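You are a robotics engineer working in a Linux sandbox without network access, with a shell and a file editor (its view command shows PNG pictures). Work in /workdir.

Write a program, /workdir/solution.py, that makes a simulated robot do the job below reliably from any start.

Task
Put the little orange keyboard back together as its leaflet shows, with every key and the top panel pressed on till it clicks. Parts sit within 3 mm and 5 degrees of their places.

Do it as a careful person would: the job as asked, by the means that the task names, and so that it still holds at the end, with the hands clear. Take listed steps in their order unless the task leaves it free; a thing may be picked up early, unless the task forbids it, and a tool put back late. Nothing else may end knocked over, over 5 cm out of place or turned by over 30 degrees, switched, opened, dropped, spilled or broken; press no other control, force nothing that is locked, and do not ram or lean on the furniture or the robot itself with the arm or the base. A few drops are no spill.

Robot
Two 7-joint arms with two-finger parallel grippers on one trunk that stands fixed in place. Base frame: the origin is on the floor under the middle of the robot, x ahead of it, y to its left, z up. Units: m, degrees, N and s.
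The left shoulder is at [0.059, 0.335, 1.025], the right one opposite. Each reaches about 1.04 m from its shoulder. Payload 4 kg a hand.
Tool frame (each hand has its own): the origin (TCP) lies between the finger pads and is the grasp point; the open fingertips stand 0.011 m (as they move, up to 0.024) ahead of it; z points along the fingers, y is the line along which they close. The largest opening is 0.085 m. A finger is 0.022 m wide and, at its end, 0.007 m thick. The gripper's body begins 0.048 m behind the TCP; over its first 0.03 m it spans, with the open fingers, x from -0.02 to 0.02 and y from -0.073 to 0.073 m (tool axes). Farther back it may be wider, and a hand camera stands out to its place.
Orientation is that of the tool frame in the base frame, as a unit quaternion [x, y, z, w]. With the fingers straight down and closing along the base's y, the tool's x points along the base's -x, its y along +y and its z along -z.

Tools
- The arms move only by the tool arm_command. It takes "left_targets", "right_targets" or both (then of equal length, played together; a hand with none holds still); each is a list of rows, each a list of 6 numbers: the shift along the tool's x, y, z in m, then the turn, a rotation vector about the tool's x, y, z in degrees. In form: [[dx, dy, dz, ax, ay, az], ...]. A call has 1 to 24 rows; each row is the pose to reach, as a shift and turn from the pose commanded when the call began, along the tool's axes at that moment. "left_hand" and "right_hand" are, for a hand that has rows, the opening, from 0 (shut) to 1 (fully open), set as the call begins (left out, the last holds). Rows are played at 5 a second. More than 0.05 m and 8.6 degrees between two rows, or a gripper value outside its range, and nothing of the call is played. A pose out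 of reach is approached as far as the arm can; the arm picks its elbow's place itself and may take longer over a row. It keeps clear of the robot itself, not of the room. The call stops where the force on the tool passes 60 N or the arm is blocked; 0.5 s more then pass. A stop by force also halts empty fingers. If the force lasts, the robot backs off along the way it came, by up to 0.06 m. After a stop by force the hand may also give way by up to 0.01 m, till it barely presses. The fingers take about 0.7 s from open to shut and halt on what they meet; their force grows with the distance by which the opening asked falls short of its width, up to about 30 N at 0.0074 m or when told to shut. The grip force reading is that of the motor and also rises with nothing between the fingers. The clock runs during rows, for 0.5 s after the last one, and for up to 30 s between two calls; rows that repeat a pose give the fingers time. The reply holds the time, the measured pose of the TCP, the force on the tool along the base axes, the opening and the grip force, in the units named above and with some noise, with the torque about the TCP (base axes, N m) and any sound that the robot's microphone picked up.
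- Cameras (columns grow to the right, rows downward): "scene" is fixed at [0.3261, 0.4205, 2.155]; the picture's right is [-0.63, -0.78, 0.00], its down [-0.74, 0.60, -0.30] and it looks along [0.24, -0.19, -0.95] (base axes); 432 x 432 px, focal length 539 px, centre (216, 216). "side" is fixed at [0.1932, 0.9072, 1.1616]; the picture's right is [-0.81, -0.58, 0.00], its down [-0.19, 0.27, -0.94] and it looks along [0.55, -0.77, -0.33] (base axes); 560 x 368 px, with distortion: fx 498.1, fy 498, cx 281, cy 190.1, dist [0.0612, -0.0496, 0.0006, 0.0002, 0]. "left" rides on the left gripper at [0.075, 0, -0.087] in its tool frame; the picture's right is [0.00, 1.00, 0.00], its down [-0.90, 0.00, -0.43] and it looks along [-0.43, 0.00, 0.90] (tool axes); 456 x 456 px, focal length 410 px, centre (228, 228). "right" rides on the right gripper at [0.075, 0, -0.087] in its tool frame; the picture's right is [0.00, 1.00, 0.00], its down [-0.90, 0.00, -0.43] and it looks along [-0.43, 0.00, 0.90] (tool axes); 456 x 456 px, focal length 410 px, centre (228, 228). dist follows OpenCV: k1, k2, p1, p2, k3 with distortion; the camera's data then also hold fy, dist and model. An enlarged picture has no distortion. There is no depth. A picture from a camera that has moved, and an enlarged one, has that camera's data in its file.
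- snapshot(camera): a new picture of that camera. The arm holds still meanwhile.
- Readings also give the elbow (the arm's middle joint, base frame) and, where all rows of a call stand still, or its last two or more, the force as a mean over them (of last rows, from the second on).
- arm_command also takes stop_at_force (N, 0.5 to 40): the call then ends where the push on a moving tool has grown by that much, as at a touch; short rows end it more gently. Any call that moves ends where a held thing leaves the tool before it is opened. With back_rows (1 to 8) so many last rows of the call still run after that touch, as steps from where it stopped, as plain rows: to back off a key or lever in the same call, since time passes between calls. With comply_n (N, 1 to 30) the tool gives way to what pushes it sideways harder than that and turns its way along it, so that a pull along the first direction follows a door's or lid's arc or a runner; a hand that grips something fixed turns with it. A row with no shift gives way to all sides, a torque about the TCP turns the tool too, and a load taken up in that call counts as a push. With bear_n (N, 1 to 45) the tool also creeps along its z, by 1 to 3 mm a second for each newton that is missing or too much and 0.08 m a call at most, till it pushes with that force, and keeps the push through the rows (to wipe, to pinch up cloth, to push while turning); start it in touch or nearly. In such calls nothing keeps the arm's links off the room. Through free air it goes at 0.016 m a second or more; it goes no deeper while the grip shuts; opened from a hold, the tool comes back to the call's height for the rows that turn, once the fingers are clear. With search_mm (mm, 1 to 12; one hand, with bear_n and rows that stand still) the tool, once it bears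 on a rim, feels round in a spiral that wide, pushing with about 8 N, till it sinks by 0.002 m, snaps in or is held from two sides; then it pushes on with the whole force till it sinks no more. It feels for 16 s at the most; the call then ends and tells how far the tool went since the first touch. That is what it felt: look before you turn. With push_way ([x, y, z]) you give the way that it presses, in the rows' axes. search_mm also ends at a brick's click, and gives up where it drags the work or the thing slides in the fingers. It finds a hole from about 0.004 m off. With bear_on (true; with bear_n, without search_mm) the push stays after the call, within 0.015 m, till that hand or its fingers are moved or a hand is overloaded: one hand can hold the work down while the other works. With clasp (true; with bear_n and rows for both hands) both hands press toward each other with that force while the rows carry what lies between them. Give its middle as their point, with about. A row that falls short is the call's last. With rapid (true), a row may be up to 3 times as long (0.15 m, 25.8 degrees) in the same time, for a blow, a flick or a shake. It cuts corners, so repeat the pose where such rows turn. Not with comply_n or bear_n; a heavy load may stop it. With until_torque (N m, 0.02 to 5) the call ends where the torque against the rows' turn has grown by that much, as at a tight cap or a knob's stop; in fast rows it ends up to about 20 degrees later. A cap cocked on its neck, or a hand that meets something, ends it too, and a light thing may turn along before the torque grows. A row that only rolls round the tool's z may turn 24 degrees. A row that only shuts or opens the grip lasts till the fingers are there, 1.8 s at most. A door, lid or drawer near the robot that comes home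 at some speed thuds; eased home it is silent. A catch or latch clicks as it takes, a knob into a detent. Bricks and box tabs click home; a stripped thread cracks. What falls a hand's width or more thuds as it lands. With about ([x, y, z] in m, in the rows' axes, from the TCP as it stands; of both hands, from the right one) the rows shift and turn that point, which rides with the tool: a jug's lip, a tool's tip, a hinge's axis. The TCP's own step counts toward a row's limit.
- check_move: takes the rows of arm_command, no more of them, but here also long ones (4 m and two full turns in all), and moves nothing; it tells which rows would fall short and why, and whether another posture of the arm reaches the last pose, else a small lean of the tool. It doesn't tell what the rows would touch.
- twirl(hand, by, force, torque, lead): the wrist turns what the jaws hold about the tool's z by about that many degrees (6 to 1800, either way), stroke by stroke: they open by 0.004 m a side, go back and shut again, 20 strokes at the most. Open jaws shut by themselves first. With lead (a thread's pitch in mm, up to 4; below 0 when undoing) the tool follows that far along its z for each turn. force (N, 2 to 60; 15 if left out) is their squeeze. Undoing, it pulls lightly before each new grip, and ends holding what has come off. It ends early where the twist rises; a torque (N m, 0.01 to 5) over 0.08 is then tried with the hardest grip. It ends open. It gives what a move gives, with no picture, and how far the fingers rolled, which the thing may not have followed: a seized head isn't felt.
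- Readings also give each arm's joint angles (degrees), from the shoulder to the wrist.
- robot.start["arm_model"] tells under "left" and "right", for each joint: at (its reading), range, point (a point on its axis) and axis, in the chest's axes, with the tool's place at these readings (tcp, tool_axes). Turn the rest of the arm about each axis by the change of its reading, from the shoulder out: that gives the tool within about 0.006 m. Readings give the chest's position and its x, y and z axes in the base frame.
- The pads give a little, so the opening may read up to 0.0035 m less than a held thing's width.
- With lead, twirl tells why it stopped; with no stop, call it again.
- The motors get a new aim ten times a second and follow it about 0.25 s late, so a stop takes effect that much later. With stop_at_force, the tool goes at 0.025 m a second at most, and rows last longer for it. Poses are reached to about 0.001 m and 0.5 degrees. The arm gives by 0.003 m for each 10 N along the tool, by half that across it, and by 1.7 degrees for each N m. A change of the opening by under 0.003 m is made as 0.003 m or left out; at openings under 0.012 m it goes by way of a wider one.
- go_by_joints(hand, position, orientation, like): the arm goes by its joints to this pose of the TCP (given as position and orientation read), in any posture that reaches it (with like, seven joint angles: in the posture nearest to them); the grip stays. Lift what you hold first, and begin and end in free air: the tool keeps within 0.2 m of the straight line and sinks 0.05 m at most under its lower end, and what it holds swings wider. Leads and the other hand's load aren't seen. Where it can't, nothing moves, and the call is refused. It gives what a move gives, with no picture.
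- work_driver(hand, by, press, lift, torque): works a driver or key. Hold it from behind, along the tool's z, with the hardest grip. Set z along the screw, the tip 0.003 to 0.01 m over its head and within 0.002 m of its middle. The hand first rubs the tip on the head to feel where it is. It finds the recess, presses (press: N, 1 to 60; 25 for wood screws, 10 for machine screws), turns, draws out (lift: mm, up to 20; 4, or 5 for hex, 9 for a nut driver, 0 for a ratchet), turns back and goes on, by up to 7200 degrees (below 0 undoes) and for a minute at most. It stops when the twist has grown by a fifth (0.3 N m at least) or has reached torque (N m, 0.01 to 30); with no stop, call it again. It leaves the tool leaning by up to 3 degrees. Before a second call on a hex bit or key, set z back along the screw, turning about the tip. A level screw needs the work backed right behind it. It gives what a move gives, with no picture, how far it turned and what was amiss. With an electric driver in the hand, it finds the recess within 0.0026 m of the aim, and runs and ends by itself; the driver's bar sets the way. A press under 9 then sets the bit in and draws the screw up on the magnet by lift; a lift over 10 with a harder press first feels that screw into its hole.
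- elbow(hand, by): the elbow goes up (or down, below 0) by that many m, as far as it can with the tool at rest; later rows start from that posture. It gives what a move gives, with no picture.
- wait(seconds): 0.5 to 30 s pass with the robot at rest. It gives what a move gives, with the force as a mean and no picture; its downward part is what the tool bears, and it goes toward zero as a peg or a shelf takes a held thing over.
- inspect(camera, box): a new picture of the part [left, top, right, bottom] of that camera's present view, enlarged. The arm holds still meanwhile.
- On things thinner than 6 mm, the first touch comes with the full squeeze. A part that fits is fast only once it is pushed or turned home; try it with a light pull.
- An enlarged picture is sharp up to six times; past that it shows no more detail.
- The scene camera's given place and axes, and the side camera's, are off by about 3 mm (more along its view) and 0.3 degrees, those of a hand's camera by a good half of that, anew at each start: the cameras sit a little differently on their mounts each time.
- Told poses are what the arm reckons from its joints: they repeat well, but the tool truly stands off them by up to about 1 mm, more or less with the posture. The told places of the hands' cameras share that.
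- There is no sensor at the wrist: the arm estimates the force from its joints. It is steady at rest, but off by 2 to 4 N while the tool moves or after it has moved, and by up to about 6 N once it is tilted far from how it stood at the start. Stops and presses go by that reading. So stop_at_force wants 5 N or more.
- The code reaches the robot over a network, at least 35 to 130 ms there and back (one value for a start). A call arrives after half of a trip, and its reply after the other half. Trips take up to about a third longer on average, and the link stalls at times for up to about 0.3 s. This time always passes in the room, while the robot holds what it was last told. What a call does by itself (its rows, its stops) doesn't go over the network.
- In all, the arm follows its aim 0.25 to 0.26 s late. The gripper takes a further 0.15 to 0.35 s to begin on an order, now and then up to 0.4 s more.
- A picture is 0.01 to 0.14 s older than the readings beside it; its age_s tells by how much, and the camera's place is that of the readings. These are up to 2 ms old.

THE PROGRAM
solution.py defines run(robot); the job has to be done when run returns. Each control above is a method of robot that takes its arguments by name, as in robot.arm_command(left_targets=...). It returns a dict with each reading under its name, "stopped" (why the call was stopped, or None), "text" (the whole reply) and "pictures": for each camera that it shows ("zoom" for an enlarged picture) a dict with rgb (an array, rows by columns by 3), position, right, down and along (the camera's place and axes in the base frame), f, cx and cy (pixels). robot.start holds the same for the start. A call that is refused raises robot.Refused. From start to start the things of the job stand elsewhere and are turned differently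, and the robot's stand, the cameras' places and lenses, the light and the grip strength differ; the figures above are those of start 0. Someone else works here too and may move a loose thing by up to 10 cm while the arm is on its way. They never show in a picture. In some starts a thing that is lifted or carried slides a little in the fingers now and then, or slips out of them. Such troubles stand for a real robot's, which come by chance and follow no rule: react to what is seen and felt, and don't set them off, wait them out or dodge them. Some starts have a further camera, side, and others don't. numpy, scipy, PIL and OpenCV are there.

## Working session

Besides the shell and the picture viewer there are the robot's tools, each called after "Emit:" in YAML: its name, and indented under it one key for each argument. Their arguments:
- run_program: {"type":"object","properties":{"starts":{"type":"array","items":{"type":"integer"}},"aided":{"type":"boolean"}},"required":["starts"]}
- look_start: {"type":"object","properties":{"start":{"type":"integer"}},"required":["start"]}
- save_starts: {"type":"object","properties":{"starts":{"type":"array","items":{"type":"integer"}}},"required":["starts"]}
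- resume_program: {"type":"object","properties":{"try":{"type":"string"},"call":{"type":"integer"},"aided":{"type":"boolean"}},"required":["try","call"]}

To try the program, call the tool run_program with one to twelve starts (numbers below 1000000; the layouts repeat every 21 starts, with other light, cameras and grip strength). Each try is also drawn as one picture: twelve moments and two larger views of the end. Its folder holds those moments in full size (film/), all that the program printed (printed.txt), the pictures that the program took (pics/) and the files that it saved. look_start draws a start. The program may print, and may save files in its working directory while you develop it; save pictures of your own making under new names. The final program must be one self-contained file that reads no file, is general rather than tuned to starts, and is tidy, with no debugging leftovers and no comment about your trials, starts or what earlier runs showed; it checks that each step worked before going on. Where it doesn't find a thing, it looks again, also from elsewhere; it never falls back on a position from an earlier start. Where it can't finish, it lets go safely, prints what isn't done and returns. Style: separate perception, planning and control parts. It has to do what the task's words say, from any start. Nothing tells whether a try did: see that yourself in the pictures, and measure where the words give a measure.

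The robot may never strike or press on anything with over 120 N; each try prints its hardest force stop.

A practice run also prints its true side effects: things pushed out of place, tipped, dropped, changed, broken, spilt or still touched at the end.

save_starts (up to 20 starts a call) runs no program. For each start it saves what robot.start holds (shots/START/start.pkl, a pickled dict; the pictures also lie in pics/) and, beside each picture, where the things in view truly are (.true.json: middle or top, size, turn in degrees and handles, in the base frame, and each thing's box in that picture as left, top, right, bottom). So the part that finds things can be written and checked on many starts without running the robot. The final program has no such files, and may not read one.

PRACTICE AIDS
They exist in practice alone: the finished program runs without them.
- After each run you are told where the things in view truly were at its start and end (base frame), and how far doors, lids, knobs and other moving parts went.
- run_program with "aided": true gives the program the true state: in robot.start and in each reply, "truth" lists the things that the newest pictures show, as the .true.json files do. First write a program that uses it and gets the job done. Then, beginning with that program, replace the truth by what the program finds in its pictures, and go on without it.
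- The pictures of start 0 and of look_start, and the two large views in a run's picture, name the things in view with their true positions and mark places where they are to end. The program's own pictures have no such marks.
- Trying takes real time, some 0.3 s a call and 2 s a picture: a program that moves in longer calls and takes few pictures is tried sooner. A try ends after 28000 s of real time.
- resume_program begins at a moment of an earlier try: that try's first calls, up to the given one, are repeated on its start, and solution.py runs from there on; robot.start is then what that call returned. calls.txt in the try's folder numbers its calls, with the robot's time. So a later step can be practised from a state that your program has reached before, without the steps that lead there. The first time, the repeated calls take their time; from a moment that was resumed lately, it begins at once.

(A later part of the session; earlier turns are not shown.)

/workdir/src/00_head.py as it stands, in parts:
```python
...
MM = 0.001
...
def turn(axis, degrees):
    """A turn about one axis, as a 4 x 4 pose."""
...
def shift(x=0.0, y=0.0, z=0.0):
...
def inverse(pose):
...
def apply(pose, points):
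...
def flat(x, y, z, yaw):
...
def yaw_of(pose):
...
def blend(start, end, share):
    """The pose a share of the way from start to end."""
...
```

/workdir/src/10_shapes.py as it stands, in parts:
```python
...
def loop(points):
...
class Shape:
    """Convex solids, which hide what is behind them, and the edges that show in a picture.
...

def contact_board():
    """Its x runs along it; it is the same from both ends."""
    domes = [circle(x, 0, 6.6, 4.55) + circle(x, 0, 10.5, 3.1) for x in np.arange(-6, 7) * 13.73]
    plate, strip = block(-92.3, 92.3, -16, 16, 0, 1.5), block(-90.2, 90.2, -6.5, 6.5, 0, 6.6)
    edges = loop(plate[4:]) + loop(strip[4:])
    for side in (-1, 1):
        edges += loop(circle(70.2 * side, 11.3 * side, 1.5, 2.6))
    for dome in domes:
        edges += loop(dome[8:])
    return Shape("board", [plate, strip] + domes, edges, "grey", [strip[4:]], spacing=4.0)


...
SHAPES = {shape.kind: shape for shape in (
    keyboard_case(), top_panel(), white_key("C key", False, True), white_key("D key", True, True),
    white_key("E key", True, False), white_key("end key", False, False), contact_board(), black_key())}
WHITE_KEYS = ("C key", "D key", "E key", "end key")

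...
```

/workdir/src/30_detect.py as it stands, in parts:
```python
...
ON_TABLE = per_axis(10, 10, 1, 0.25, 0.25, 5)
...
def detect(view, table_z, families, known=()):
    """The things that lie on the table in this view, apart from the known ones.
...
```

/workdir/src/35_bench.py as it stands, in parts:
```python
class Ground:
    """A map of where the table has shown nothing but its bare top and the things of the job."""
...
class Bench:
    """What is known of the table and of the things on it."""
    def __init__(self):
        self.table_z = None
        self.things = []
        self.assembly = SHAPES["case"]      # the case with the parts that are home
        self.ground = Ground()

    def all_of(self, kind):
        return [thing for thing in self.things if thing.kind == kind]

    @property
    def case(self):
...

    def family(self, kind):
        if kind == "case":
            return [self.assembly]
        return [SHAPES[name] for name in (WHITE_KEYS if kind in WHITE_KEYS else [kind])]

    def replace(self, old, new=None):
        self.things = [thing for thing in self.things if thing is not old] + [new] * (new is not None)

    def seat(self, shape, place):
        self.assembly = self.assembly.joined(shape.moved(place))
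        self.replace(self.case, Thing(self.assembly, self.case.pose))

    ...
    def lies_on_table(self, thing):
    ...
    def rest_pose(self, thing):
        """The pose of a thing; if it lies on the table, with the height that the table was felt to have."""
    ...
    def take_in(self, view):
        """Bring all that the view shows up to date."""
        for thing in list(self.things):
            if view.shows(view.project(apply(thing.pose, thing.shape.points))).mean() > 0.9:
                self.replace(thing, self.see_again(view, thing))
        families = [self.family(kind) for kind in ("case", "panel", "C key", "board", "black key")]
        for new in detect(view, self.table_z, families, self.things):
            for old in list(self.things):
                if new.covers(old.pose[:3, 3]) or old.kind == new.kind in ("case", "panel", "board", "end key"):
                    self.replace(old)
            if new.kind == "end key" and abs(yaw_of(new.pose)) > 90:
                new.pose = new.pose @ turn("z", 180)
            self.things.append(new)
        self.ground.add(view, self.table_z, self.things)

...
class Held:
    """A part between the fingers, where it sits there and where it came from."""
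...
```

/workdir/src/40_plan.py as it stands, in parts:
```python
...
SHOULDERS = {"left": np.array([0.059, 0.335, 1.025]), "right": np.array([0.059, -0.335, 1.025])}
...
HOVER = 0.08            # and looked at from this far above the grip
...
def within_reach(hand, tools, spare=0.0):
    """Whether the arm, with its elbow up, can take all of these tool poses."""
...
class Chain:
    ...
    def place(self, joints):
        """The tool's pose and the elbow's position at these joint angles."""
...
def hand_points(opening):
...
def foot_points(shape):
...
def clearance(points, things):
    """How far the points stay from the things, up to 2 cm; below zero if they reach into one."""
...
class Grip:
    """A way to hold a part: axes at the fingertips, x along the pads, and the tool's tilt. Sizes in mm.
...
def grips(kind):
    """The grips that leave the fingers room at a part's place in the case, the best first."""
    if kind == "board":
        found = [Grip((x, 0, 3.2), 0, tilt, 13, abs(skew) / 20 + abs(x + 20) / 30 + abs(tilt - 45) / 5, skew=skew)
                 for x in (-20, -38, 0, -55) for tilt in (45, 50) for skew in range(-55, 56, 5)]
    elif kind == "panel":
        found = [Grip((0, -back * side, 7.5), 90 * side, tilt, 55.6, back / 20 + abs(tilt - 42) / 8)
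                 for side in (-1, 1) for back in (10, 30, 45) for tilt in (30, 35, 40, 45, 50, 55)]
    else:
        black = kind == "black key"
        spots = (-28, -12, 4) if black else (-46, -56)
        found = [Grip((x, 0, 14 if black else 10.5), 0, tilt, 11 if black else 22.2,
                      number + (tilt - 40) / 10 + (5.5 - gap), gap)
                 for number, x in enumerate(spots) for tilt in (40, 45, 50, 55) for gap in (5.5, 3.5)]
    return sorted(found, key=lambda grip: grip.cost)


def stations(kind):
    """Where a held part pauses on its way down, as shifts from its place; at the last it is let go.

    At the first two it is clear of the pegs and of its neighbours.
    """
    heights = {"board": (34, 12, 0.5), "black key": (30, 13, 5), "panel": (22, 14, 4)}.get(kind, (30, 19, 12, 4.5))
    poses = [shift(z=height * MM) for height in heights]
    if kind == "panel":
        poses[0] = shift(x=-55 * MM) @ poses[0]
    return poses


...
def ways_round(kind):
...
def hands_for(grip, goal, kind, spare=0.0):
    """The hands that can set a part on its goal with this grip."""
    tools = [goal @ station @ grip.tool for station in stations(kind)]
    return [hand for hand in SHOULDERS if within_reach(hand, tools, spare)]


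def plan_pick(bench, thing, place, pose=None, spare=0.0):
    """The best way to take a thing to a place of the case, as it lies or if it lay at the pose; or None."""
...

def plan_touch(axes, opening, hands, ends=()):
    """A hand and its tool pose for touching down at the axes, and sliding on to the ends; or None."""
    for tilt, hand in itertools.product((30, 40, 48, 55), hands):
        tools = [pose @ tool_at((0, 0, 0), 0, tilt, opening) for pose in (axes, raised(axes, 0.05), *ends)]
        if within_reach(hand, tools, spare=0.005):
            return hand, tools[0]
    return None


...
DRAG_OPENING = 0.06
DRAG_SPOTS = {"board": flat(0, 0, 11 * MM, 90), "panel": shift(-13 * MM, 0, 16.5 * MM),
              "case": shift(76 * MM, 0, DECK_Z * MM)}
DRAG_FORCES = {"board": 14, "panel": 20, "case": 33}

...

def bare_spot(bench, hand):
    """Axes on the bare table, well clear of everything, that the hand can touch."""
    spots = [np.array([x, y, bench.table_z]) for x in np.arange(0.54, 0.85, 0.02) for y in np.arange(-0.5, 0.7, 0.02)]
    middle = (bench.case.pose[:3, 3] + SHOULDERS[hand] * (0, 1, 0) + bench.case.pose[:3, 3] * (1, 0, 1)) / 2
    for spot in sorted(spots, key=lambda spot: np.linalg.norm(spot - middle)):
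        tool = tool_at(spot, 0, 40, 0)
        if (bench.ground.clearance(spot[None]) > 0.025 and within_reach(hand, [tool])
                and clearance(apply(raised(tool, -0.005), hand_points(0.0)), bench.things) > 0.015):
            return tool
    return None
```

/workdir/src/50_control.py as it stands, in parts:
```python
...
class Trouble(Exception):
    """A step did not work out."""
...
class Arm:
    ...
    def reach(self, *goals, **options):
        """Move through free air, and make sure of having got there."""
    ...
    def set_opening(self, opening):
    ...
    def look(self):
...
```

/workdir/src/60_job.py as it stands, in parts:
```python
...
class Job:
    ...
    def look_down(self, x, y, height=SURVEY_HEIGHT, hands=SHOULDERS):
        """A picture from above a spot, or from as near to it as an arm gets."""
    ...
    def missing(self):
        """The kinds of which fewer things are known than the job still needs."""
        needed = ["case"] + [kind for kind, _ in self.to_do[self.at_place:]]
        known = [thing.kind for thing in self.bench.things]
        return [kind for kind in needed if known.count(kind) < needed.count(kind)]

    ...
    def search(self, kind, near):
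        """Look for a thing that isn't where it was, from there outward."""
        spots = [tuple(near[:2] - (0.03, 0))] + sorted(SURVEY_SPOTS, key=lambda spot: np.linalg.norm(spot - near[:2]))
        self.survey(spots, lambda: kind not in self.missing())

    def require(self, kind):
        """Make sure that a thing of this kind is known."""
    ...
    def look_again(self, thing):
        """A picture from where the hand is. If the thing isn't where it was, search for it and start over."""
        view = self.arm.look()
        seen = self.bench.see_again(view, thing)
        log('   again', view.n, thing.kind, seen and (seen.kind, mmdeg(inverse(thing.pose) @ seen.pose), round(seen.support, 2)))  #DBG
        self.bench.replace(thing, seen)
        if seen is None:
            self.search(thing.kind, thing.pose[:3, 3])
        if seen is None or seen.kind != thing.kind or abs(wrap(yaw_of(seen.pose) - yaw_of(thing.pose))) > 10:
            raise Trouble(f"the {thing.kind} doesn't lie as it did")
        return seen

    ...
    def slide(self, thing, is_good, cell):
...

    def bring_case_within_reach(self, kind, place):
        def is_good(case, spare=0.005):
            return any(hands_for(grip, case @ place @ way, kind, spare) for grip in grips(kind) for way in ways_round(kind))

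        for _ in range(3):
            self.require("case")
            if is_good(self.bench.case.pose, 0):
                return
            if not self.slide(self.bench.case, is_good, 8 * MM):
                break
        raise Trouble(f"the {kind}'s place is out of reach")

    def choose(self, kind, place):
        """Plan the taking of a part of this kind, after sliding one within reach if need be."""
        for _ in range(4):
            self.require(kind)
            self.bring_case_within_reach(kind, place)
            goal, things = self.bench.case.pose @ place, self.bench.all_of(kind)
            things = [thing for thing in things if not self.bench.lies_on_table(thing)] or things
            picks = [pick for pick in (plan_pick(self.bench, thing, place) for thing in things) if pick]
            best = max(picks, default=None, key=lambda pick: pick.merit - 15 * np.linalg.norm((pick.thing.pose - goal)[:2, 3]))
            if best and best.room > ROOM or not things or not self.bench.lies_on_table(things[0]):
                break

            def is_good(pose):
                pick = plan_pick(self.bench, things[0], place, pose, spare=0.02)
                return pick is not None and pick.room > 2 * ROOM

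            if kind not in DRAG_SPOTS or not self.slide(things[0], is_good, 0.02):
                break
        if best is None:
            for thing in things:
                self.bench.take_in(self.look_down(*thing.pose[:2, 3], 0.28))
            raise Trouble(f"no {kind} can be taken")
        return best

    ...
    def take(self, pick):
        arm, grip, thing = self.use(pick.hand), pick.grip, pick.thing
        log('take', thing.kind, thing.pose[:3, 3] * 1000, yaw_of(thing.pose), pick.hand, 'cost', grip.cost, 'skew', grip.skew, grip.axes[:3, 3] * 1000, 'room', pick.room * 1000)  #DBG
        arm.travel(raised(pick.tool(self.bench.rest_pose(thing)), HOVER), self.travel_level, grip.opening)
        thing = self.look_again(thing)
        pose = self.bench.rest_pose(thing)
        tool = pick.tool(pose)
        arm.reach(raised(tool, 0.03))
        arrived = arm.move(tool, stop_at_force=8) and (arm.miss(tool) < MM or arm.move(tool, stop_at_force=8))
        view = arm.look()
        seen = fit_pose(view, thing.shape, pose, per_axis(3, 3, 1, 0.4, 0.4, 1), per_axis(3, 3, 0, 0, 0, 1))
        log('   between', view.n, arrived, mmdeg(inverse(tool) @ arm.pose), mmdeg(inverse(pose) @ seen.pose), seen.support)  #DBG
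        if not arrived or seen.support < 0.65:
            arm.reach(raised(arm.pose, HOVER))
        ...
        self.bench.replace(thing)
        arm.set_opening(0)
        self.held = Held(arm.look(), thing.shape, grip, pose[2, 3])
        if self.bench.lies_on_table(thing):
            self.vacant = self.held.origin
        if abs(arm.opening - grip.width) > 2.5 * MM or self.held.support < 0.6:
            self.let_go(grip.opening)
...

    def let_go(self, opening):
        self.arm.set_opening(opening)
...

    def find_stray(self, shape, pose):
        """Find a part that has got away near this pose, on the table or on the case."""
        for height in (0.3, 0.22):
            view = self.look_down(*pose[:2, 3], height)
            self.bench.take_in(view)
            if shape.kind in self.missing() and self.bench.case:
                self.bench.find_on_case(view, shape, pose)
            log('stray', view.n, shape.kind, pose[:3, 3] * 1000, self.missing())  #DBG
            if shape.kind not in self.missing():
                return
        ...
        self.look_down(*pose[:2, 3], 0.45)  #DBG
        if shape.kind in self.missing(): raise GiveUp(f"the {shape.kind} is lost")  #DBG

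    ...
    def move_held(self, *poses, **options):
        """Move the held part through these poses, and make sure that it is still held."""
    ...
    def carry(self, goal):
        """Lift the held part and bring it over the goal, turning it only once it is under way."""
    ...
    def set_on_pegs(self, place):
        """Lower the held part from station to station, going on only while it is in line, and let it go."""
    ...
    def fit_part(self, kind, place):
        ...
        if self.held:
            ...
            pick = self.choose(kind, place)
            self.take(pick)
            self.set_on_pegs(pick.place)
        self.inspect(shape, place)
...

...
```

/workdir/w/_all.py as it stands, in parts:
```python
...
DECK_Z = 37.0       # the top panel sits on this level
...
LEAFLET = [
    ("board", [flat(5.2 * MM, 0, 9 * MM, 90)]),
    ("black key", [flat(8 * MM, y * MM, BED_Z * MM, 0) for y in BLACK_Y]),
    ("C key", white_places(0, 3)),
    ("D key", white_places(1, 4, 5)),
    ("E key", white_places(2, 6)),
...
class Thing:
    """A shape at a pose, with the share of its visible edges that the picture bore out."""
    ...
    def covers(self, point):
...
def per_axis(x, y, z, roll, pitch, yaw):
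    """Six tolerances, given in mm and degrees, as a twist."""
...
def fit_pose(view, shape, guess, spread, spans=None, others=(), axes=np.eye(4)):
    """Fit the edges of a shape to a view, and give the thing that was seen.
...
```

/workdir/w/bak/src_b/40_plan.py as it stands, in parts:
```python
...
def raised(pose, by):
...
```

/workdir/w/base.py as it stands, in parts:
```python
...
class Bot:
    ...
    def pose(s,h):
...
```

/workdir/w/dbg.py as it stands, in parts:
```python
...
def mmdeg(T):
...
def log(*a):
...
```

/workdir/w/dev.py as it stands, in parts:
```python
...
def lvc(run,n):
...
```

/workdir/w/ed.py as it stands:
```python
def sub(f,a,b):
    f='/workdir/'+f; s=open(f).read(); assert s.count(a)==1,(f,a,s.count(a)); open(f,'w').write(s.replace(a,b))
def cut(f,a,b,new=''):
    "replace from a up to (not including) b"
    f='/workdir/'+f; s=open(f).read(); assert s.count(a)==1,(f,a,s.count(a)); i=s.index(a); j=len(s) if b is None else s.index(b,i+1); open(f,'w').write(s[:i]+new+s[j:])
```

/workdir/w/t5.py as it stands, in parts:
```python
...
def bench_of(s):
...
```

Emit:
run_program:
  starts: [2,4,5,11,14,19]

```text
start 2: the program ran to its end; ended at 709 s after 550 calls; force stops 0; side effects: none; picture: runs/025_start2/film.png
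truly, at the start (base frame, m): keyboard case middle [0.698, 0.085, 0.764], turned -87.0 degrees; contact board middle [0.857, 0.366, 0.745], turned -98.0 degrees; black key middle [0.728, 0.476, 0.753], turned -84.0 degrees; black key middle [0.701, 0.555, 0.753], turned -102.0 degrees; black key middle [0.721, -0.28, 0.753], turned -98.0 degrees; black key middle [0.737, -0.315, 0.753], turned -92.0 degrees; black key middle [0.769, -0.387, 0.753], turned -111.0 degrees; white key middle [0.7, -0.122, 0.748], turned -98.0 degrees; white key middle [0.723, 0.244, 0.748], turned -76.0 degrees; white key middle [0.703, 0.366, 0.748], turned -86.0 degrees; white key middle [0.651, 0.418, 0.748], turned -88.0 degrees; white key middle [0.731, -0.071, 0.748], turned -90.0 degrees; white key middle [0.681, -0.231, 0.748], turned -84.0 degrees; white key middle [0.698, -0.179, 0.748], turned -85.0 degrees; white key middle [0.732, 0.315, 0.748], turned -85.0 degrees; top panel middle [0.849, -0.211, 0.749], turned -89.0 degrees
truly, at the end (base frame, m): keyboard case middle [0.698, 0.086, 0.764], turned -87.0 degrees; contact board middle [0.704, 0.086, 0.753], turned 93.0 degrees; black key middle [0.702, 0.156, 0.773], turned -86.0 degrees; black key middle [0.709, 0.039, 0.773], turned -87.0 degrees; black key middle [0.704, 0.133, 0.773], turned -86.0 degrees; black key middle [0.706, 0.086, 0.773], turned -87.0 degrees; black key middle [0.708, 0.063, 0.773], turned -87.0 degrees; white key middle [0.682, 0.096, 0.768], turned -87.0 degrees; white key middle [0.679, 0.143, 0.768], turned -86.0 degrees; white key middle [0.681, 0.12, 0.768], turned -86.0 degrees; white key middle [0.678, 0.167, 0.768], turned -87.0 degrees; white key middle [0.684, 0.073, 0.768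], turned -86.0 degrees; white key middle [0.685, 0.049, 0.768], turned -87.0 degrees; white key middle [0.686, 0.026, 0.768], turned -86.0 degrees; white key middle [0.688, 0.003, 0.768], turned -87.0 degrees; top panel middle [0.763, 0.089, 0.787], turned -87.0 degrees
56    !! slid 56 black key [ 0.11 -0.01  1.42  0.01 -0.    0.08] 0.996

start 4: the program ran to its end; ended at 145 s after 76 calls; force stops 0; side effects: none; picture: runs/025_start4/film.png
truly, at the start (base frame, m): keyboard case middle [0.688, 0.084, 0.764], turned -87.0 degrees; contact board middle [0.855, 0.33, 0.745], turned -85.0 degrees; black key middle [0.713, 0.477, 0.753], turned -94.0 degrees; black key middle [0.598, 0.476, 0.753], turned -92.0 degrees; black key middle [0.629, -0.285, 0.753], turned -97.0 degrees; black key middle [0.754, -0.307, 0.753], turned -96.0 degrees; black key middle [0.621, -0.363, 0.753], turned -106.0 degrees; white key middle [0.675, -0.116, 0.748], turned -83.0 degrees; white key middle [0.68, 0.237, 0.748], turned -99.0 degrees; white key middle [0.73, 0.369, 0.748], turned -91.0 degrees; white key middle [0.726, 0.424, 0.748], turned -85.0 degrees; white key middle [0.691, -0.064, 0.748], turned -93.0 degrees; white key middle [0.655, -0.234, 0.748], turned -89.0 degrees; white key middle [0.721, -0.172, 0.748], turned -95.0 degrees; white key middle [0.691, 0.315, 0.748], turned -78.0 degrees; top panel middle [0.852, -0.144, 0.749], turned -89.0 degrees
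truly, at the end (base frame, m): keyboard case middle [0.687, 0.084, 0.764], turned -87.0 degrees; contact board middle [0.692, 0.085, 0.753], turned -87.0 degrees; black key middle [0.681, 0.485, 0.746], turned 66.0 degrees; black key middle [0.598, 0.476, 0.753], turned -92.0 degrees; black key middle [0.629, -0.285, 0.753], turned -97.0 degrees; black key middle [0.754, -0.307, 0.753], turned -96.0 degrees; black key middle [0.621, -0.363, 0.753], turned -106.0 degrees; white key middle [0.675, -0.116, 0.748], turned -83.0 degrees; white key middle [0.68, 0.237, 0.748], turned -99.0 degrees; white key middle [0.73, 0.369, 0.748], turned -91.0 degrees; white key middle [0.726, 0.424, 0.748], turned -85.0 degrees; white key middle [0.691, -0.064, 0.748], turned -93.0 degrees; white key middle [0.655, -0.234, 0.748], turned -89.0 degrees; white key middle [0.721, -0.172, 0.748], turned -95.0 degrees; white key middle [0.691, 0.315, 0.748], turned -78.0 degrees; top panel middle [0.852, -0.144, 0.749], turned -89.0 degrees
16       !! 117.200 stopped in row 5 (left hand): the held thing left the tool; the commanded pose is now the measured one
16    !! slip black key [713.11 478.34 799.82] from [712.91 477.54 739.72]
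GAVE UP the black key is lost 14

start 5: the program ran to its end; ended at 738 s after 598 calls; force stops 0; side effects: none; picture: runs/025_start5/film.png
truly, at the start (base frame, m): keyboard case middle [0.726, 0.081, 0.764], turned -91.0 degrees; contact board middle [0.864, 0.247, 0.745], turned -82.0 degrees; black key middle [0.63, 0.464, 0.753], turned -84.0 degrees; black key middle [0.615, 0.515, 0.753], turned -93.0 degrees; black key middle [0.724, -0.269, 0.753], turned -80.0 degrees; black key middle [0.741, -0.316, 0.753], turned -75.0 degrees; black key middle [0.664, -0.369, 0.753], turned -89.0 degrees; white key middle [0.728, -0.122, 0.748], turned -89.0 degrees; white key middle [0.738, 0.253, 0.748], turned -86.0 degrees; white key middle [0.742, 0.371, 0.748], turned -89.0 degrees; white key middle [0.698, 0.419, 0.748], turned -97.0 degrees; white key middle [0.693, -0.074, 0.748], turned -89.0 degrees; white key middle [0.711, -0.224, 0.748], turned -92.0 degrees; white key middle [0.701, -0.181, 0.748], turned -90.0 degrees; white key middle [0.732, 0.331, 0.748], turned -90.0 degrees; top panel middle [0.875, -0.211, 0.749], turned -95.0 degrees
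truly, at the end (base frame, m): keyboard case middle [0.713, 0.077, 0.764], turned -87.0 degrees; contact board middle [0.718, 0.078, 0.753], turned -87.0 degrees; black key middle [0.717, 0.148, 0.773], turned -87.0 degrees; black key middle [0.724, 0.03, 0.773], turned -87.0 degrees; black key middle [0.718, 0.124, 0.773], turned -86.0 degrees; black key middle [0.721, 0.077, 0.773], turned -87.0 degrees; black key middle [0.722, 0.054, 0.773], turned -87.0 degrees; white key middle [0.697, 0.088, 0.768], turned -87.0 degrees; white key middle [0.694, 0.135, 0.768], turned -87.0 degrees; white key middle [0.701, 0.017, 0.768], turned -87.0 degrees; white key middle [0.693, 0.158, 0.768], turned -87.0 degrees; white key middle [0.698, 0.064, 0.768], turned -87.0 degrees; white key middle [0.699, 0.041, 0.768], turned -87.0 degrees; white key middle [0.695, 0.111, 0.768], turned -87.0 degrees; white key middle [0.702, -0.006, 0.768], turned -86.0 degrees; top panel middle [0.777, 0.08, 0.787], turned -87.0 degrees
10 TROUBLE the board doesn't lie as it did
30    !! slid 30 black key [-0.76 -0.09 -4.24 -0.01  0.   -0.14] 0.969
33    !! slid 33 black key [-0.26 -0.05  0.53 -0.   -1.54  0.07] 0.993
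48    !! slid 48 black key [-0.33 -0.15 -0.01 -0.    4.23 -0.16] 0.987
77    !! slid 77 C key [ 0.41 -0.08  1.71 -0.   -0.    0.03] 0.977
78    !! slid 78 C key [-0.35  0.04 -1.76 -0.01 -0.62 -0.01] 1.000
79    !! slid 79 C key [-0.09 -0.01  0.03  0.    2.54  0.07] 1.000
90    !! slid 90 D key [-0.05  0.1   1.35  0.01  0.67 -0.05] 1.000
128       !! 574.000 stopped in row 5 (left hand): the held thing left the tool; the commanded pose is now the measured one
128    !! slip E key [741.13 371.13 791.86] from [741.5  371.82 739.86]
129 TROUBLE the E key left the fingers
158    !! slid 158 panel [-0.91 -0.1  -0.22 -0.    4.84  0.24] 0.966
160    !! slid 160 panel [ 0.49  0.14 -1.35  0.   -0.04 -0.08] 1.000
163    !! caught panel 2 1.588 4.909

start 11: the program ran to its end; ended at 731 s after 611 calls; force stops 0; side effects: none; picture: runs/025_start11/film.png
truly, at the start (base frame, m): keyboard case middle [0.724, 0.107, 0.764], turned -93.0 degrees; contact board middle [0.859, 0.324, 0.745], turned -87.0 degrees; black key middle [0.71, 0.473, 0.753], turned -89.0 degrees; black key middle [0.751, 0.549, 0.753], turned -78.0 degrees; black key middle [0.667, -0.28, 0.753], turned -81.0 degrees; black key middle [0.727, -0.325, 0.753], turned -98.0 degrees; black key middle [0.735, -0.366, 0.753], turned -93.0 degrees; white key middle [0.704, -0.122, 0.748], turned -87.0 degrees; white key middle [0.72, 0.258, 0.748], turned -88.0 degrees; white key middle [0.719, 0.357, 0.748], turned -103.0 degrees; white key middle [0.683, 0.419, 0.748], turned -83.0 degrees; white key middle [0.693, -0.059, 0.748], turned -85.0 degrees; white key middle [0.624, -0.24, 0.748], turned -91.0 degrees; white key middle [0.739, -0.19, 0.748], turned -93.0 degrees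; white key middle [0.664, 0.299, 0.748], turned -91.0 degrees; top panel middle [0.873, -0.134, 0.749], turned -89.0 degrees
truly, at the end (base frame, m): keyboard case middle [0.715, 0.108, 0.764], turned -93.0 degrees; contact board middle [0.72, 0.108, 0.753], turned 87.0 degrees; black key middle [0.726, 0.178, 0.773], turned -93.0 degrees; black key middle [0.725, 0.154, 0.773], turned -93.0 degrees; black key middle [0.723, 0.107, 0.773], turned -93.0 degrees; black key middle [0.722, 0.084, 0.773], turned -93.0 degrees; black key middle [0.72, 0.06, 0.773], turned -93.0 degrees; white key middle [0.7, 0.12, 0.768], turned -93.0 degrees; white key middle [0.698, 0.073, 0.768], turned -93.0 degrees; white key middle [0.701, 0.144, 0.768], turned -93.0 degrees; white key middle [0.703, 0.191, 0.768], turned -93.0 degrees; white key middle [0.702, 0.167, 0.768], turned -93.0 degrees; white key middle [0.699, 0.097, 0.768], turned -93.0 degrees; white key middle [0.696, 0.05, 0.768], turned -93.0 degrees; white key middle [0.695, 0.026, 0.768], turned -93.0 degrees; top panel middle [0.779, 0.105, 0.787], turned -93.0 degrees
8       !! 83.700 stopped in row 5 (left hand): the held thing left the tool; the commanded pose is now the measured one
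8    !! slip board [870.32 319.9  795.52] from [870.6  319.99 740.07]
9 TROUBLE the board left the fingers
29       !! 175.700 stopped in row 6 (left hand): the held thing left the tool; the commanded pose is now the measured one
29    !! slip black key [751.2  549.87 799.82] from [750.97 550.3  740.03]
30 TROUBLE the black key left the fingers
38    !! press again black key
156       !! 675.600 stopped in row 3 (right hand): the held thing left the tool; the commanded pose is now the measured one

start 14: the program ran to its end; ended at 690 s after 556 calls; force stops 0; side effects: none; picture: runs/025_start14/film.png
truly, at the start (base frame, m): keyboard case middle [0.7, 0.079, 0.764], turned -90.0 degrees; contact board middle [0.843, 0.339, 0.745], turned -103.0 degrees; black key middle [0.651, 0.454, 0.753], turned -94.0 degrees; black key middle [0.647, 0.555, 0.753], turned -89.0 degrees; black key middle [0.679, -0.288, 0.753], turned -96.0 degrees; black key middle [0.651, -0.332, 0.753], turned -91.0 degrees; black key middle [0.753, -0.406, 0.753], turned -70.0 degrees; white key middle [0.711, -0.118, 0.748], turned -97.0 degrees; white key middle [0.713, 0.241, 0.748], turned -83.0 degrees; white key middle [0.721, 0.353, 0.748], turned -97.0 degrees; white key middle [0.698, 0.404, 0.748], turned -93.0 degrees; white key middle [0.682, -0.062, 0.748], turned -93.0 degrees; white key middle [0.69, -0.23, 0.748], turned -79.0 degrees; white key middle [0.73, -0.172, 0.748], turned -87.0 degrees; white key middle [0.717, 0.295, 0.748], turned -87.0 degrees; top panel middle [0.867, -0.213, 0.749], turned -98.0 degrees
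truly, at the end (base frame, m): keyboard case middle [0.701, 0.081, 0.764], turned -90.0 degrees; contact board middle [0.707, 0.081, 0.753], turned 90.0 degrees; black key middle [0.71, 0.152, 0.773], turned -90.0 degrees; black key middle [0.709, 0.034, 0.773], turned -90.0 degrees; black key middle [0.71, 0.128, 0.773], turned -90.0 degrees; black key middle [0.709, 0.081, 0.773], turned -90.0 degrees; black key middle [0.709, 0.058, 0.773], turned -90.0 degrees; white key middle [0.686, 0.163, 0.768], turned -90.0 degrees; white key middle [0.686, 0.14, 0.768], turned -90.0 degrees; white key middle [0.686, 0.116, 0.768], turned -90.0 degrees; white key middle [0.686, 0.093, 0.768], turned -90.0 degrees; white key middle [0.686, 0.046, 0.768], turned -90.0 degrees; white key middle [0.686, 0.069, 0.768], turned -90.0 degrees; white key middle [0.686, 0.022, 0.768], turned -90.0 degrees; white key middle [0.686, -0.001, 0.768], turned -90.0 degrees; top panel middle [0.766, 0.081, 0.787], turned -90.0 degrees

start 19: the program ran to its end; ended at 125 s after 50 calls; force stops 0; side effects: none; picture: runs/025_start19/film.png
truly, at the start (base frame, m): keyboard case middle [0.731, 0.091, 0.764], turned -101.0 degrees; contact board middle [0.826, 0.374, 0.745], turned -92.0 degrees; black key middle [0.652, 0.466, 0.753], turned -82.0 degrees; black key middle [0.603, 0.529, 0.753], turned -76.0 degrees; black key middle [0.679, -0.268, 0.753], turned -92.0 degrees; black key middle [0.684, -0.301, 0.753], turned -92.0 degrees; black key middle [0.674, -0.358, 0.753], turned -71.0 degrees; white key middle [0.714, -0.123, 0.748], turned -87.0 degrees; white key middle [0.729, 0.25, 0.748], turned -91.0 degrees; white key middle [0.634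, 0.359, 0.748], turned -85.0 degrees; white key middle [0.72, 0.413, 0.748], turned -87.0 degrees; white key middle [0.7, -0.067, 0.748], turned -90.0 degrees; white key middle [0.698, -0.219, 0.748], turned -86.0 degrees; white key middle [0.717, -0.175, 0.748], turned -90.0 degrees; white key middle [0.705, 0.295, 0.748], turned -92.0 degrees; top panel middle [0.846, -0.17, 0.749], turned -85.0 degrees
truly, at the end (base frame, m): keyboard case middle [0.731, 0.091, 0.764], turned -101.0 degrees; contact board middle [0.826, 0.374, 0.745], turned -92.0 degrees; black key middle [0.652, 0.466, 0.753], turned -82.0 degrees; black key middle [0.603, 0.529, 0.753], turned -76.0 degrees; black key middle [0.679, -0.268, 0.753], turned -92.0 degrees; black key middle [0.684, -0.301, 0.753], turned -92.0 degrees; black key middle [0.674, -0.358, 0.753], turned -71.0 degrees; white key middle [0.714, -0.123, 0.748], turned -87.0 degrees; white key middle [0.729, 0.25, 0.748], turned -91.0 degrees; white key middle [0.634, 0.359, 0.748], turned -85.0 degrees; white key middle [0.72, 0.413, 0.748], turned -87.0 degrees; white key middle [0.7, -0.067, 0.748], turned -90.0 degrees; white key middle [0.698, -0.219, 0.748], turned -86.0 degrees; white key middle [0.717, -0.175, 0.748], turned -90.0 degrees; white key middle [0.705, 0.295, 0.748], turned -92.0 degrees; top panel middle [0.846, -0.17, 0.749], turned -85.0 degrees
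7 TROUBLE no board can be taken
8 TROUBLE no board can be taken
9 TROUBLE no board can be taken
10 TROUBLE no board can be taken
11 TROUBLE no board can be taken
12 TROUBLE no board can be taken
13 TROUBLE no board can be taken
14 TROUBLE no board can be taken
Not finished: no board can be taken. Still to be put on: board, black key, black key, black key, black key, black key, C key, C key, D key, D key, D key, E key, E key, end key, panel.
```

```bash
cd /workdir; tail -12 runs/025_start4/log.txt | cut -c1-150; cd w; rm -f a.png; cat > t14.py <<'E'
from dev import *
ims=[]
for n in (16,17,18,19,20,21):
    v=lvc('025_start4',n); ims.append(v.rgb[...,::-1].astype(np.uint8))
cv2.imwrite('a.png',np.vstack([np.hstack(ims[:3]),np.hstack(ims[3:])]))
E
python3 t14.py
```

```text
   at place 13 [ 0.52  0.21 -0.47 -0.19 -0.01  0.07] 1.000
take black key [711.83 477.11 739.62] -4.362 left cost 0.000 skew 0 [-28.   0.  14.] room 20.000
   again 14 black key ('black key', array([ 0.89,  0.32, -0.27,  0.01, -0.  ,  0.15]), np.float64(1.0))
   between 15 True [-0.38  0.07 -0.01  0.01  0.02  0.18] [ 0.21  0.04 -0.18 -0.05 -0.07 -0.03] 0.967
   gripped 16 [ 0.45  0.16 -0.18  0.   -0.03  0.17] 0.980
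      !! 117.200 stopped in row 5 (left hand): the held thing left the tool; the commanded pose is now the measured one
      ! 117.200 None stopped in row 5 (left hand): the held thing left the tool; the comman []
   !! slip black key [713.11 478.34 799.82] from [712.91 477.54 739.72]
   on case 17 None
stray 17 black key [713.11 478.34 799.82] ['black key', 'black key', 'black key', 'black key', 'black key']
   on case 18 None
stray 18 black key [713.11 478.34 799.82] ['black key', 'black key', 'black key', 'black key', 'black key']
```

View /workdir/w/a.png

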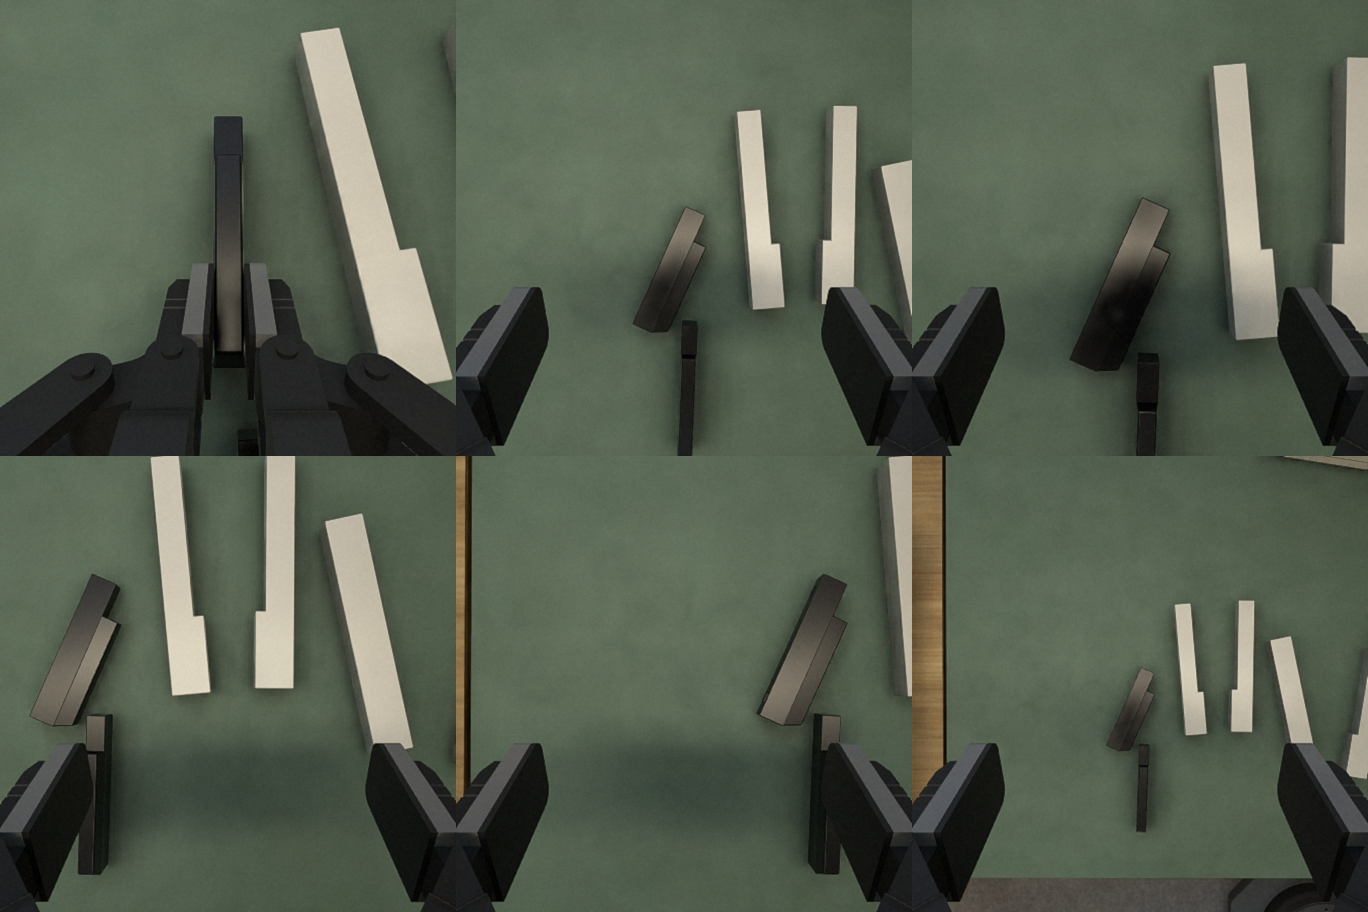

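```bash
cd /workdir; python3 - <<'E'
import sys; sys.path.insert(0,'/workdir/w')
from ed import *
S='src/10_shapes.py'
sub(S,'''def contact_board():''','''def toppled_key(side):
    """A black key that lies on its right side (1) or on its left (-1)."""
    profile = [(-46.3, 0.7, 5.35), (46.3, 0.7, 5.35), (46.3, 15.8, 5.35), (25, 15.8, 5.35),
               (25, 26.2, 3.95), (-40.9, 26.2, 3.95), (-46.3, 15.8, 5.35)]
    upper, lower = ([(x, side * (13.45 - z), 5.35 + way * half) for x, z, half in profile] for way in (1, -1))
    solids = [upper[:3] + upper[6:] + lower[:3] + lower[6:], upper[3:] + lower[3:]]
    shape = Shape("toppled key", solids, loop(upper) + loop(lower) + [(upper[3], upper[6])], "black", [upper], 2.5)
    shape.upright = shift(0, side * 13.45 * MM, 5.35 * MM) @ turn("x", 90 * side)      # the key's proper axes
    return shape


def contact_board():''')
sub(S,'''WHITE_KEYS = (''','''TOPPLED_KEYS = [toppled_key(1), toppled_key(-1)]
WHITE_KEYS = (''')
B='src/35_bench.py'
sub(B,'''        self.ground = Ground()
''','''        self.ground = Ground()
        self.may_be_toppled = False         # whether to reckon with black keys that lie on their sides
''')
sub(B,'''        return [thing for thing in self.things if thing.kind == kind]
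''','''        kinds = (kind, "toppled key") if kind == "black key" else (kind,)
        return [thing for thing in self.things if thing.kind in kinds]
''')
cut(B,'    def family(','    def replace(','''    def family(self, kind):
        """The shapes that a thing of this kind can be mistaken for, with its own."""
        if kind == "case":
            return [self.assembly]
        if kind == "toppled key":
            return TOPPLED_KEYS + [SHAPES["black key"]]
        if kind == "black key" and self.may_be_toppled:
            return [SHAPES[kind]] + TOPPLED_KEYS
        return [SHAPES[name] for name in (WHITE_KEYS if kind in WHITE_KEYS else [kind])]

''')
sub(B,'''        families = [self.family(kind) for kind in ("case", "panel", "C key", "board", "black key")]
        for new in detect(view, self.table_z, families, self.things):''','''        kinds = ["case", "panel", "C key", "board", "black key"] + ["toppled key"] * self.may_be_toppled
        for new in detect(view, self.table_z, [self.family(kind) for kind in kinds], self.things):''')
E
cd w; cat > t15.py <<'E'
from dev import *
for n in (17,18,19,20,21,3,5):
    v=lvc('025_start4',n); b=Bench(); b.table_z=0.74; b.may_be_toppled=True; t0=time.time(); b.take_in(v)
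    print(n,'%.1fs'%(time.time()-t0))
    for t in b.all_of('black key'):
        print('   ',t.kind,getattr(t.shape,'upright',np.eye(4))[1,3]>0,t.pose[:3,3]*1000,round(yaw_of(t.pose)),'%.2f'%t.support, 'alts',[ '%.2f'%fit_pose(v,s,b.rest_pose(t)@turn('z',a),ON_TABLE,per_axis(14,8,0,0,0,4)).support for s in b.family('black key') for a in (0,180)])
E
python3 t15.py
```

```text
17 2.9s
    toppled key True [680.58 484.89 740.05] -24 1.00 alts ['0.70', '0.68', '1.00', '0.69', '0.57', '0.85']
18 1.8s
    toppled key True [680.19 485.07 740.09] -24 0.93 alts ['0.50', '0.45', '0.93', '0.39', '0.39', '0.68']
19 2.2s
    toppled key True [680.81 484.62 739.34] -24 0.90 alts ['0.39', '0.46', '0.92', '0.48', '0.49', '0.69']
20 1.8s
    toppled key True [680.95 484.28 739.44] -24 0.94 alts ['0.48', '0.54', '0.96', '0.45', '0.44', '0.80']
21 4.6s
    black key False [597.02 475.7  740.  ] -2 0.90 alts ['0.90', '0.78', '0.66', '0.64', '0.61', '0.59']
    toppled key True [679.82 484.79 740.05] -24 1.00 alts ['0.77', '0.70', '1.00', '0.55', '0.52', '0.85']
3 6.8s
    black key False [596.82 475.51 740.07] -2 0.83 alts ['0.83', '0.77', '0.52', '0.64', '0.70', '0.53']
    black key False [711.89 477.08 739.87] -4 0.96 alts ['0.96', '0.87', '0.65', '0.70', '0.78', '0.61']
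5 3.9s
    black key False [ 619.12 -363.    740.14] -16 0.75 alts ['0.76', '0.60', '0.56', '0.43', '0.47', '0.51']
    black key False [ 627.45 -284.58  739.98] -7 0.84 alts ['0.84', '0.77', '0.61', '0.61', '0.55', '0.62']
    black key False [ 757.02 -307.55  739.82] 173 0.80 alts ['0.84', '0.80', '0.69', '0.70', '0.63', '0.73']
```

```bash
cd /workdir; python3 - <<'E'
import sys; sys.path.insert(0,'/workdir/w')
from ed import *
P='src/40_plan.py'
sub(P,'''    else:
        black = kind == "black key"
        spots = (-28, -12, 4) if black else (-46, -56)
''','''    elif kind == "toppled key":
        found = [Grip((x, 0, 2.2), 0, tilt, 25.5, abs(x + 10) / 15 + (55 - tilt) / 10 + (5.5 - gap), gap)
                 for x in (-10, -25, 5) for tilt in (55, 45) for gap in (5.5, 3.5)]
    else:
        black = kind == "black key"
        spots = (-8, -28, 8) if black else (-46, -56)
''')
sub(P,'''def stations(kind):''','''UPRIGHT_GRIP = Grip((-12, 0, 14), 0, 50, 11, 0)     # for a black key that has been stood on its tail


def stations(kind):''')
sub(P,'''    """The hands that can set a part on its goal with this grip."""
''','''    """The hands that can set a part on its goal with this grip."""
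    if kind == "toppled key":
        grip, kind = UPRIGHT_GRIP, "black key"
''')
sub(P,'''def plan_touch(''','''class Righting:
    """How a toppled key gets upright: it is stood on its tail at a spot, and taken anew by its sides.

    The poses are those of the key's proper axes, in the order in which it takes them.
    """

    def __init__(self, spot, heading, shape):
        side = shape.upright[2, 1]
        self.lying = flat(*spot, heading + 45 * side) @ shift(z=0.085) @ shape.upright
        self.standing = flat(*spot, heading + 45 * side) @ shift(-5 * MM, 0, 46.3 * MM) @ turn("y", 90) @ shape.upright
        self.upright = flat(*spot, heading - 45 * side) @ shift(z=0.075)
        self.resting = flat(*spot, 0)

    def tools(self, pick):
        first, second = inverse(pick.thing.shape.upright) @ pick.grip.tool, UPRIGHT_GRIP.tool
        keys = [self.lying @ first, raised(self.standing, 0.03) @ first, self.standing @ first,
                self.standing @ second, raised(self.standing, 0.03) @ second, self.upright @ second]
        return [blend(one, other, share) for one, other in zip(keys, keys[1:]) for share in (0, 0.5, 1)]


def plan_righting(bench, pick):
    """The righting of a toppled key at the spot with the most room, or None."""
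    others = [thing for thing in bench.things if thing is not pick.thing]
    feet = np.vstack([apply(thing.pose, foot_points(thing.shape))[:, :2] for thing in others])

    def room(spot):
        key = apply(shift(*spot), foot_points(SHAPES["black key"]))
        gap = np.linalg.norm(feet[:, None] - key[::3, :2], axis=2).min()
        inside = any(thing.covers(spot) for thing in others)
        return min(gap, bench.ground.clearance(key), 0.05) * (not inside) - 0.03 * np.linalg.norm(spot - pick.thing.pose[:3, 3])

    for spot in sorted(table_spots(bench), key=room, reverse=True):
        for heading in (0, -20, 20, -40, 40) if room(spot) > 0.005 else ():
            righting = Righting(spot, heading, pick.thing.shape)
            if within_reach(pick.hand, righting.tools(pick), spare=0.015):
                return righting
    return None


def plan_touch(''')
sub(P,'''def bare_spot(bench, hand):
    """Axes on the bare table, well clear of everything, that the hand can touch."""
    spots = [np.array([x, y, bench.table_z]) for x in np.arange(0.54, 0.85, 0.02) for y in np.arange(-0.5, 0.7, 0.02)]
''','''def bare_spot(bench, hand):
    """A tool pose that touches the bare table, well clear of everything; or None."""
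''')
sub(P,'for spot in sorted(spots, key=lambda spot: np.linalg.norm(spot - middle)):','for spot in sorted(table_spots(bench), key=lambda spot: np.linalg.norm(spot - middle)):')
sub(P,'''class Righting:''','''def table_spots(bench):
    return [np.array([x, y, bench.table_z]) for x in np.arange(0.54, 0.85, 0.02) for y in np.arange(-0.5, 0.7, 0.02)]


class Righting:''')
sub(P,'''DRAG_SPOTS = {"board": flat(0, 0, 11 * MM, 90), "panel": shift(-13 * MM, 0, 16.5 * MM),
              "case": shift(76 * MM, 0, DECK_Z * MM)}
DRAG_FORCES = {"board": 14, "panel": 20, "case": 33}''','''DRAG_SPOTS = {"board": flat(0, 0, 11 * MM, 90), "panel": shift(-13 * MM, 0, 16.5 * MM),
              "case": shift(76 * MM, 0, DECK_Z * MM)}
DRAG_FORCES = {"board": 14, "panel": 20, "case": 33}''')
J='src/60_job.py'
sub(J,'''        known = [thing.kind for thing in self.bench.things]
        return [kind for kind in needed if known.count(kind) < needed.count(kind)]''','''        return [kind for kind in needed if len(self.bench.all_of(kind)) < needed.count(kind)]''')
sub(J,'''        spots = [tuple(near[:2]''','''        self.bench.may_be_toppled |= kind == "black key"
        spots = [tuple(near[:2]''')
sub(J,'''        for height in (0.3, 0.22):
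            view = self.look_down(*pose''','''        self.bench.may_be_toppled |= shape.colour == "black"
        for height in (0.3, 0.22):
            view = self.look_down(*pose''')
sub(J,'if seen is None or seen.kind != thing.kind or','if seen is None or seen.shape is not thing.shape or')
cut(J,'    def bring_case_within_reach','    def choose','''    def bring_case_within_reach(self, kind, place):
        """See to it that a hand on whose side a part of this kind lies can set it on its place."""
        def is_good(case, spare=0.005):
            return any(hands.intersection(hands_for(grip, case @ place @ way, kind, spare))
                       for grip in grips(kind) for way in ways_round(kind))

        hands = {hand for thing in self.bench.all_of(kind) for hand in SHOULDERS
                 if abs(thing.pose[1, 3] - SHOULDERS[hand][1]) < 0.42}
        for _ in range(3):
            self.require("case")
            if is_good(self.bench.case.pose, 0):
                return
            if not self.slide(self.bench.case, is_good, 8 * MM):
                break
        raise Trouble(f"the {kind}'s place is out of reach")

''')
sub(J,'if kind not in DRAG_SPOTS or not','if things[0].kind not in DRAG_SPOTS or not')
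sub(J,'''        if self.bench.lies_on_table(thing):
            self.vacant = self.held.origin
''','''        if self.bench.lies_on_table(thing):
            self.vacant = self.held.origin
''')
sub(J,'''    def let_go(self, opening):''','''    def take_toppled(self, pick):
        """Stand a toppled black key on its tail, and take it from there the right way up."""
        righting, shape = plan_righting(self.bench, pick), SHAPES["black key"]
        if righting is None:
            raise Trouble("there is no room to stand the black key up")
        log('   !! righting', righting.standing[:3, 3] * 1000, yaw_of(righting.lying))  #DBG
        self.take(pick)
        arm, as_toppled = self.arm, inverse(pick.thing.shape.upright)
        self.carry(righting.lying @ as_toppled)
        self.move_held(raised(righting.standing, 0.03) @ as_toppled)
        self.move_held(raised(righting.standing, 0.008) @ as_toppled)
        self.move_held(raised(righting.standing, -MM) @ as_toppled, stop_at_force=6)
        standing = raised(arm.pose @ self.held.in_hand @ pick.thing.shape.upright, MM)
        arm.set_opening(0.06)
        self.held, tool = None, standing @ UPRIGHT_GRIP.tool
        arm.reach(blend(arm.pose, tool, 0.5), tool)
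        view = arm.look()
        seen = fit_pose(view, shape, standing, per_axis(1, 3, 3, 4, 1, 1), per_axis(2, 4, 3, 4, 0, 0))
        log('   standing', view.n, mmdeg(inverse(standing) @ seen.pose), seen.support)  #DBG
        if seen.support < 0.6:
            arm.reach(raised(arm.pose, HOVER))
            self.find_stray(shape, righting.resting)
            raise Trouble("the black key didn't stay on its tail")
        arm.reach(seen.pose @ UPRIGHT_GRIP.tool)
        self.grip(shape, UPRIGHT_GRIP, seen.pose)
        self.vacant = righting.resting
        self.move_held(raised(seen.pose, 0.03), righting.upright, stride=0.02)

    def let_go(self, opening):''')
cut(J,'        arm.set_opening(0)\n        self.held = Held','    def take_toppled','''        self.grip(thing.shape, grip, pose)
        if self.bench.lies_on_table(thing):
            self.vacant = self.held.origin

    def grip(self, shape, grip, pose):
        """Shut the fingers on a part that rests between them at about this pose."""
        self.arm.set_opening(0)
        self.held = Held(self.arm.look(), shape, grip, pose[2, 3])
        if abs(self.arm.opening - grip.width) > 2.5 * MM or self.held.support < 0.6:
            self.let_go(grip.opening)
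            self.find_stray(shape, pose)
            raise Trouble(f"the grip on the {shape.kind} failed")

''')
sub(J,'''            self.take(pick)
            self.set_on_pegs(pick.place)''','''            if pick.thing.kind == "toppled key":
                self.take_toppled(pick)
            else:
                self.take(pick)
            self.set_on_pegs(pick.place)''')
sub(J,'''            if shape.kind in self.missing() and self.bench.case:''','''            if kind in self.missing() and self.bench.case:''')
sub(J,'''            if shape.kind not in self.missing():''','''            if kind not in self.missing():''')
sub(J,'''        if shape.kind in self.missing(): raise GiveUp''','''        if kind in self.missing(): raise GiveUp''')
sub(J,'''        self.bench.may_be_toppled |= shape.colour == "black"
''','''        kind = self.to_do[0][0]
        self.bench.may_be_toppled |= kind == "black key"
''')
E
cd w; cat > t16.py <<'E'
from t5 import *
b=bench_of(4); b.may_be_toppled=True
b.things=[t for t in b.things if t.kind!='board' and not (t.kind=='black key' and t.pose[0,3]>0.7 and t.pose[1,3]>0)]
for side in (0,1):
  for x,y,yaw in ((0.681,0.485,-24),(0.7,-0.42,30),(0.75,0.55,60)):
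    t=Thing(TOPPLED_KEYS[side],flat(x,y,0.74,yaw)); b.things.append(t); t0=time.time()
    p=plan_pick(b,t,LEAFLET[1][1][0]); r=p and plan_righting(b,p)
    print(side,x,y,p and (p.hand,p.grip.axes[0,3],p.grip.cost,round(p.room*1000,1)),r and (r.standing[:3,3],yaw_of(r.lying),yaw_of(r.upright)),'%.1fs'%(time.time()-t0))
    if r:
        T=r.tools(p); key=Thing(SHAPES['black key'],r.standing)
        if x<0.69:
            for tt in T[::3]+T[-1:]: print('    ',tt[:3,3],'z',tt[:3,2],'yaw %d'%yaw_of(tt))
            print([round(clearance(apply(blend(T[8],T[11],s),hand_points(0.06)),[key])*1000,1) for s in np.linspace(0,1,7)])
    b.things.pop()
E
python3 t16.py
```

```text
0 0.681 0.485 ('left', np.float64(0.005), 1.0, np.float64(4.7)) (array([0.55, 0.31, 0.79]), 25.0, -65.0) 2.7s
     [0.55 0.3  0.85] z [ 0.74  0.35 -0.57] yaw 25
     [0.58 0.31 0.82] z [-0.52 -0.24 -0.82] yaw 24
     [0.58 0.31 0.79] z [-0.52 -0.24 -0.82] yaw 24
     [0.57 0.28 0.81] z [-0.27  0.58 -0.77] yaw -64
     [0.57 0.28 0.84] z [-0.27  0.58 -0.77] yaw -64
     [0.55 0.32 0.85] z [ 0.32 -0.69 -0.64] yaw -65
[20.0, 20.0, 20.0, 20.0, 20.0, 20.0, 20.0]
0 0.7 -0.42 ('right', np.float64(-0.01), 0.0, np.float64(14.1)) None 3.5s
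0 0.75 0.55 ('left', np.float64(-0.01), 0.0, np.float64(18.3)) None 3.5s
1 0.681 0.485 ('left', np.float64(0.005), 1.0, np.float64(4.7)) None 3.5s
1 0.7 -0.42 ('right', np.float64(-0.01), 0.0, np.float64(14.1)) None 3.1s
1 0.75 0.55 ('left', np.float64(-0.01), 0.0, np.float64(18.3)) None 3.2s
```

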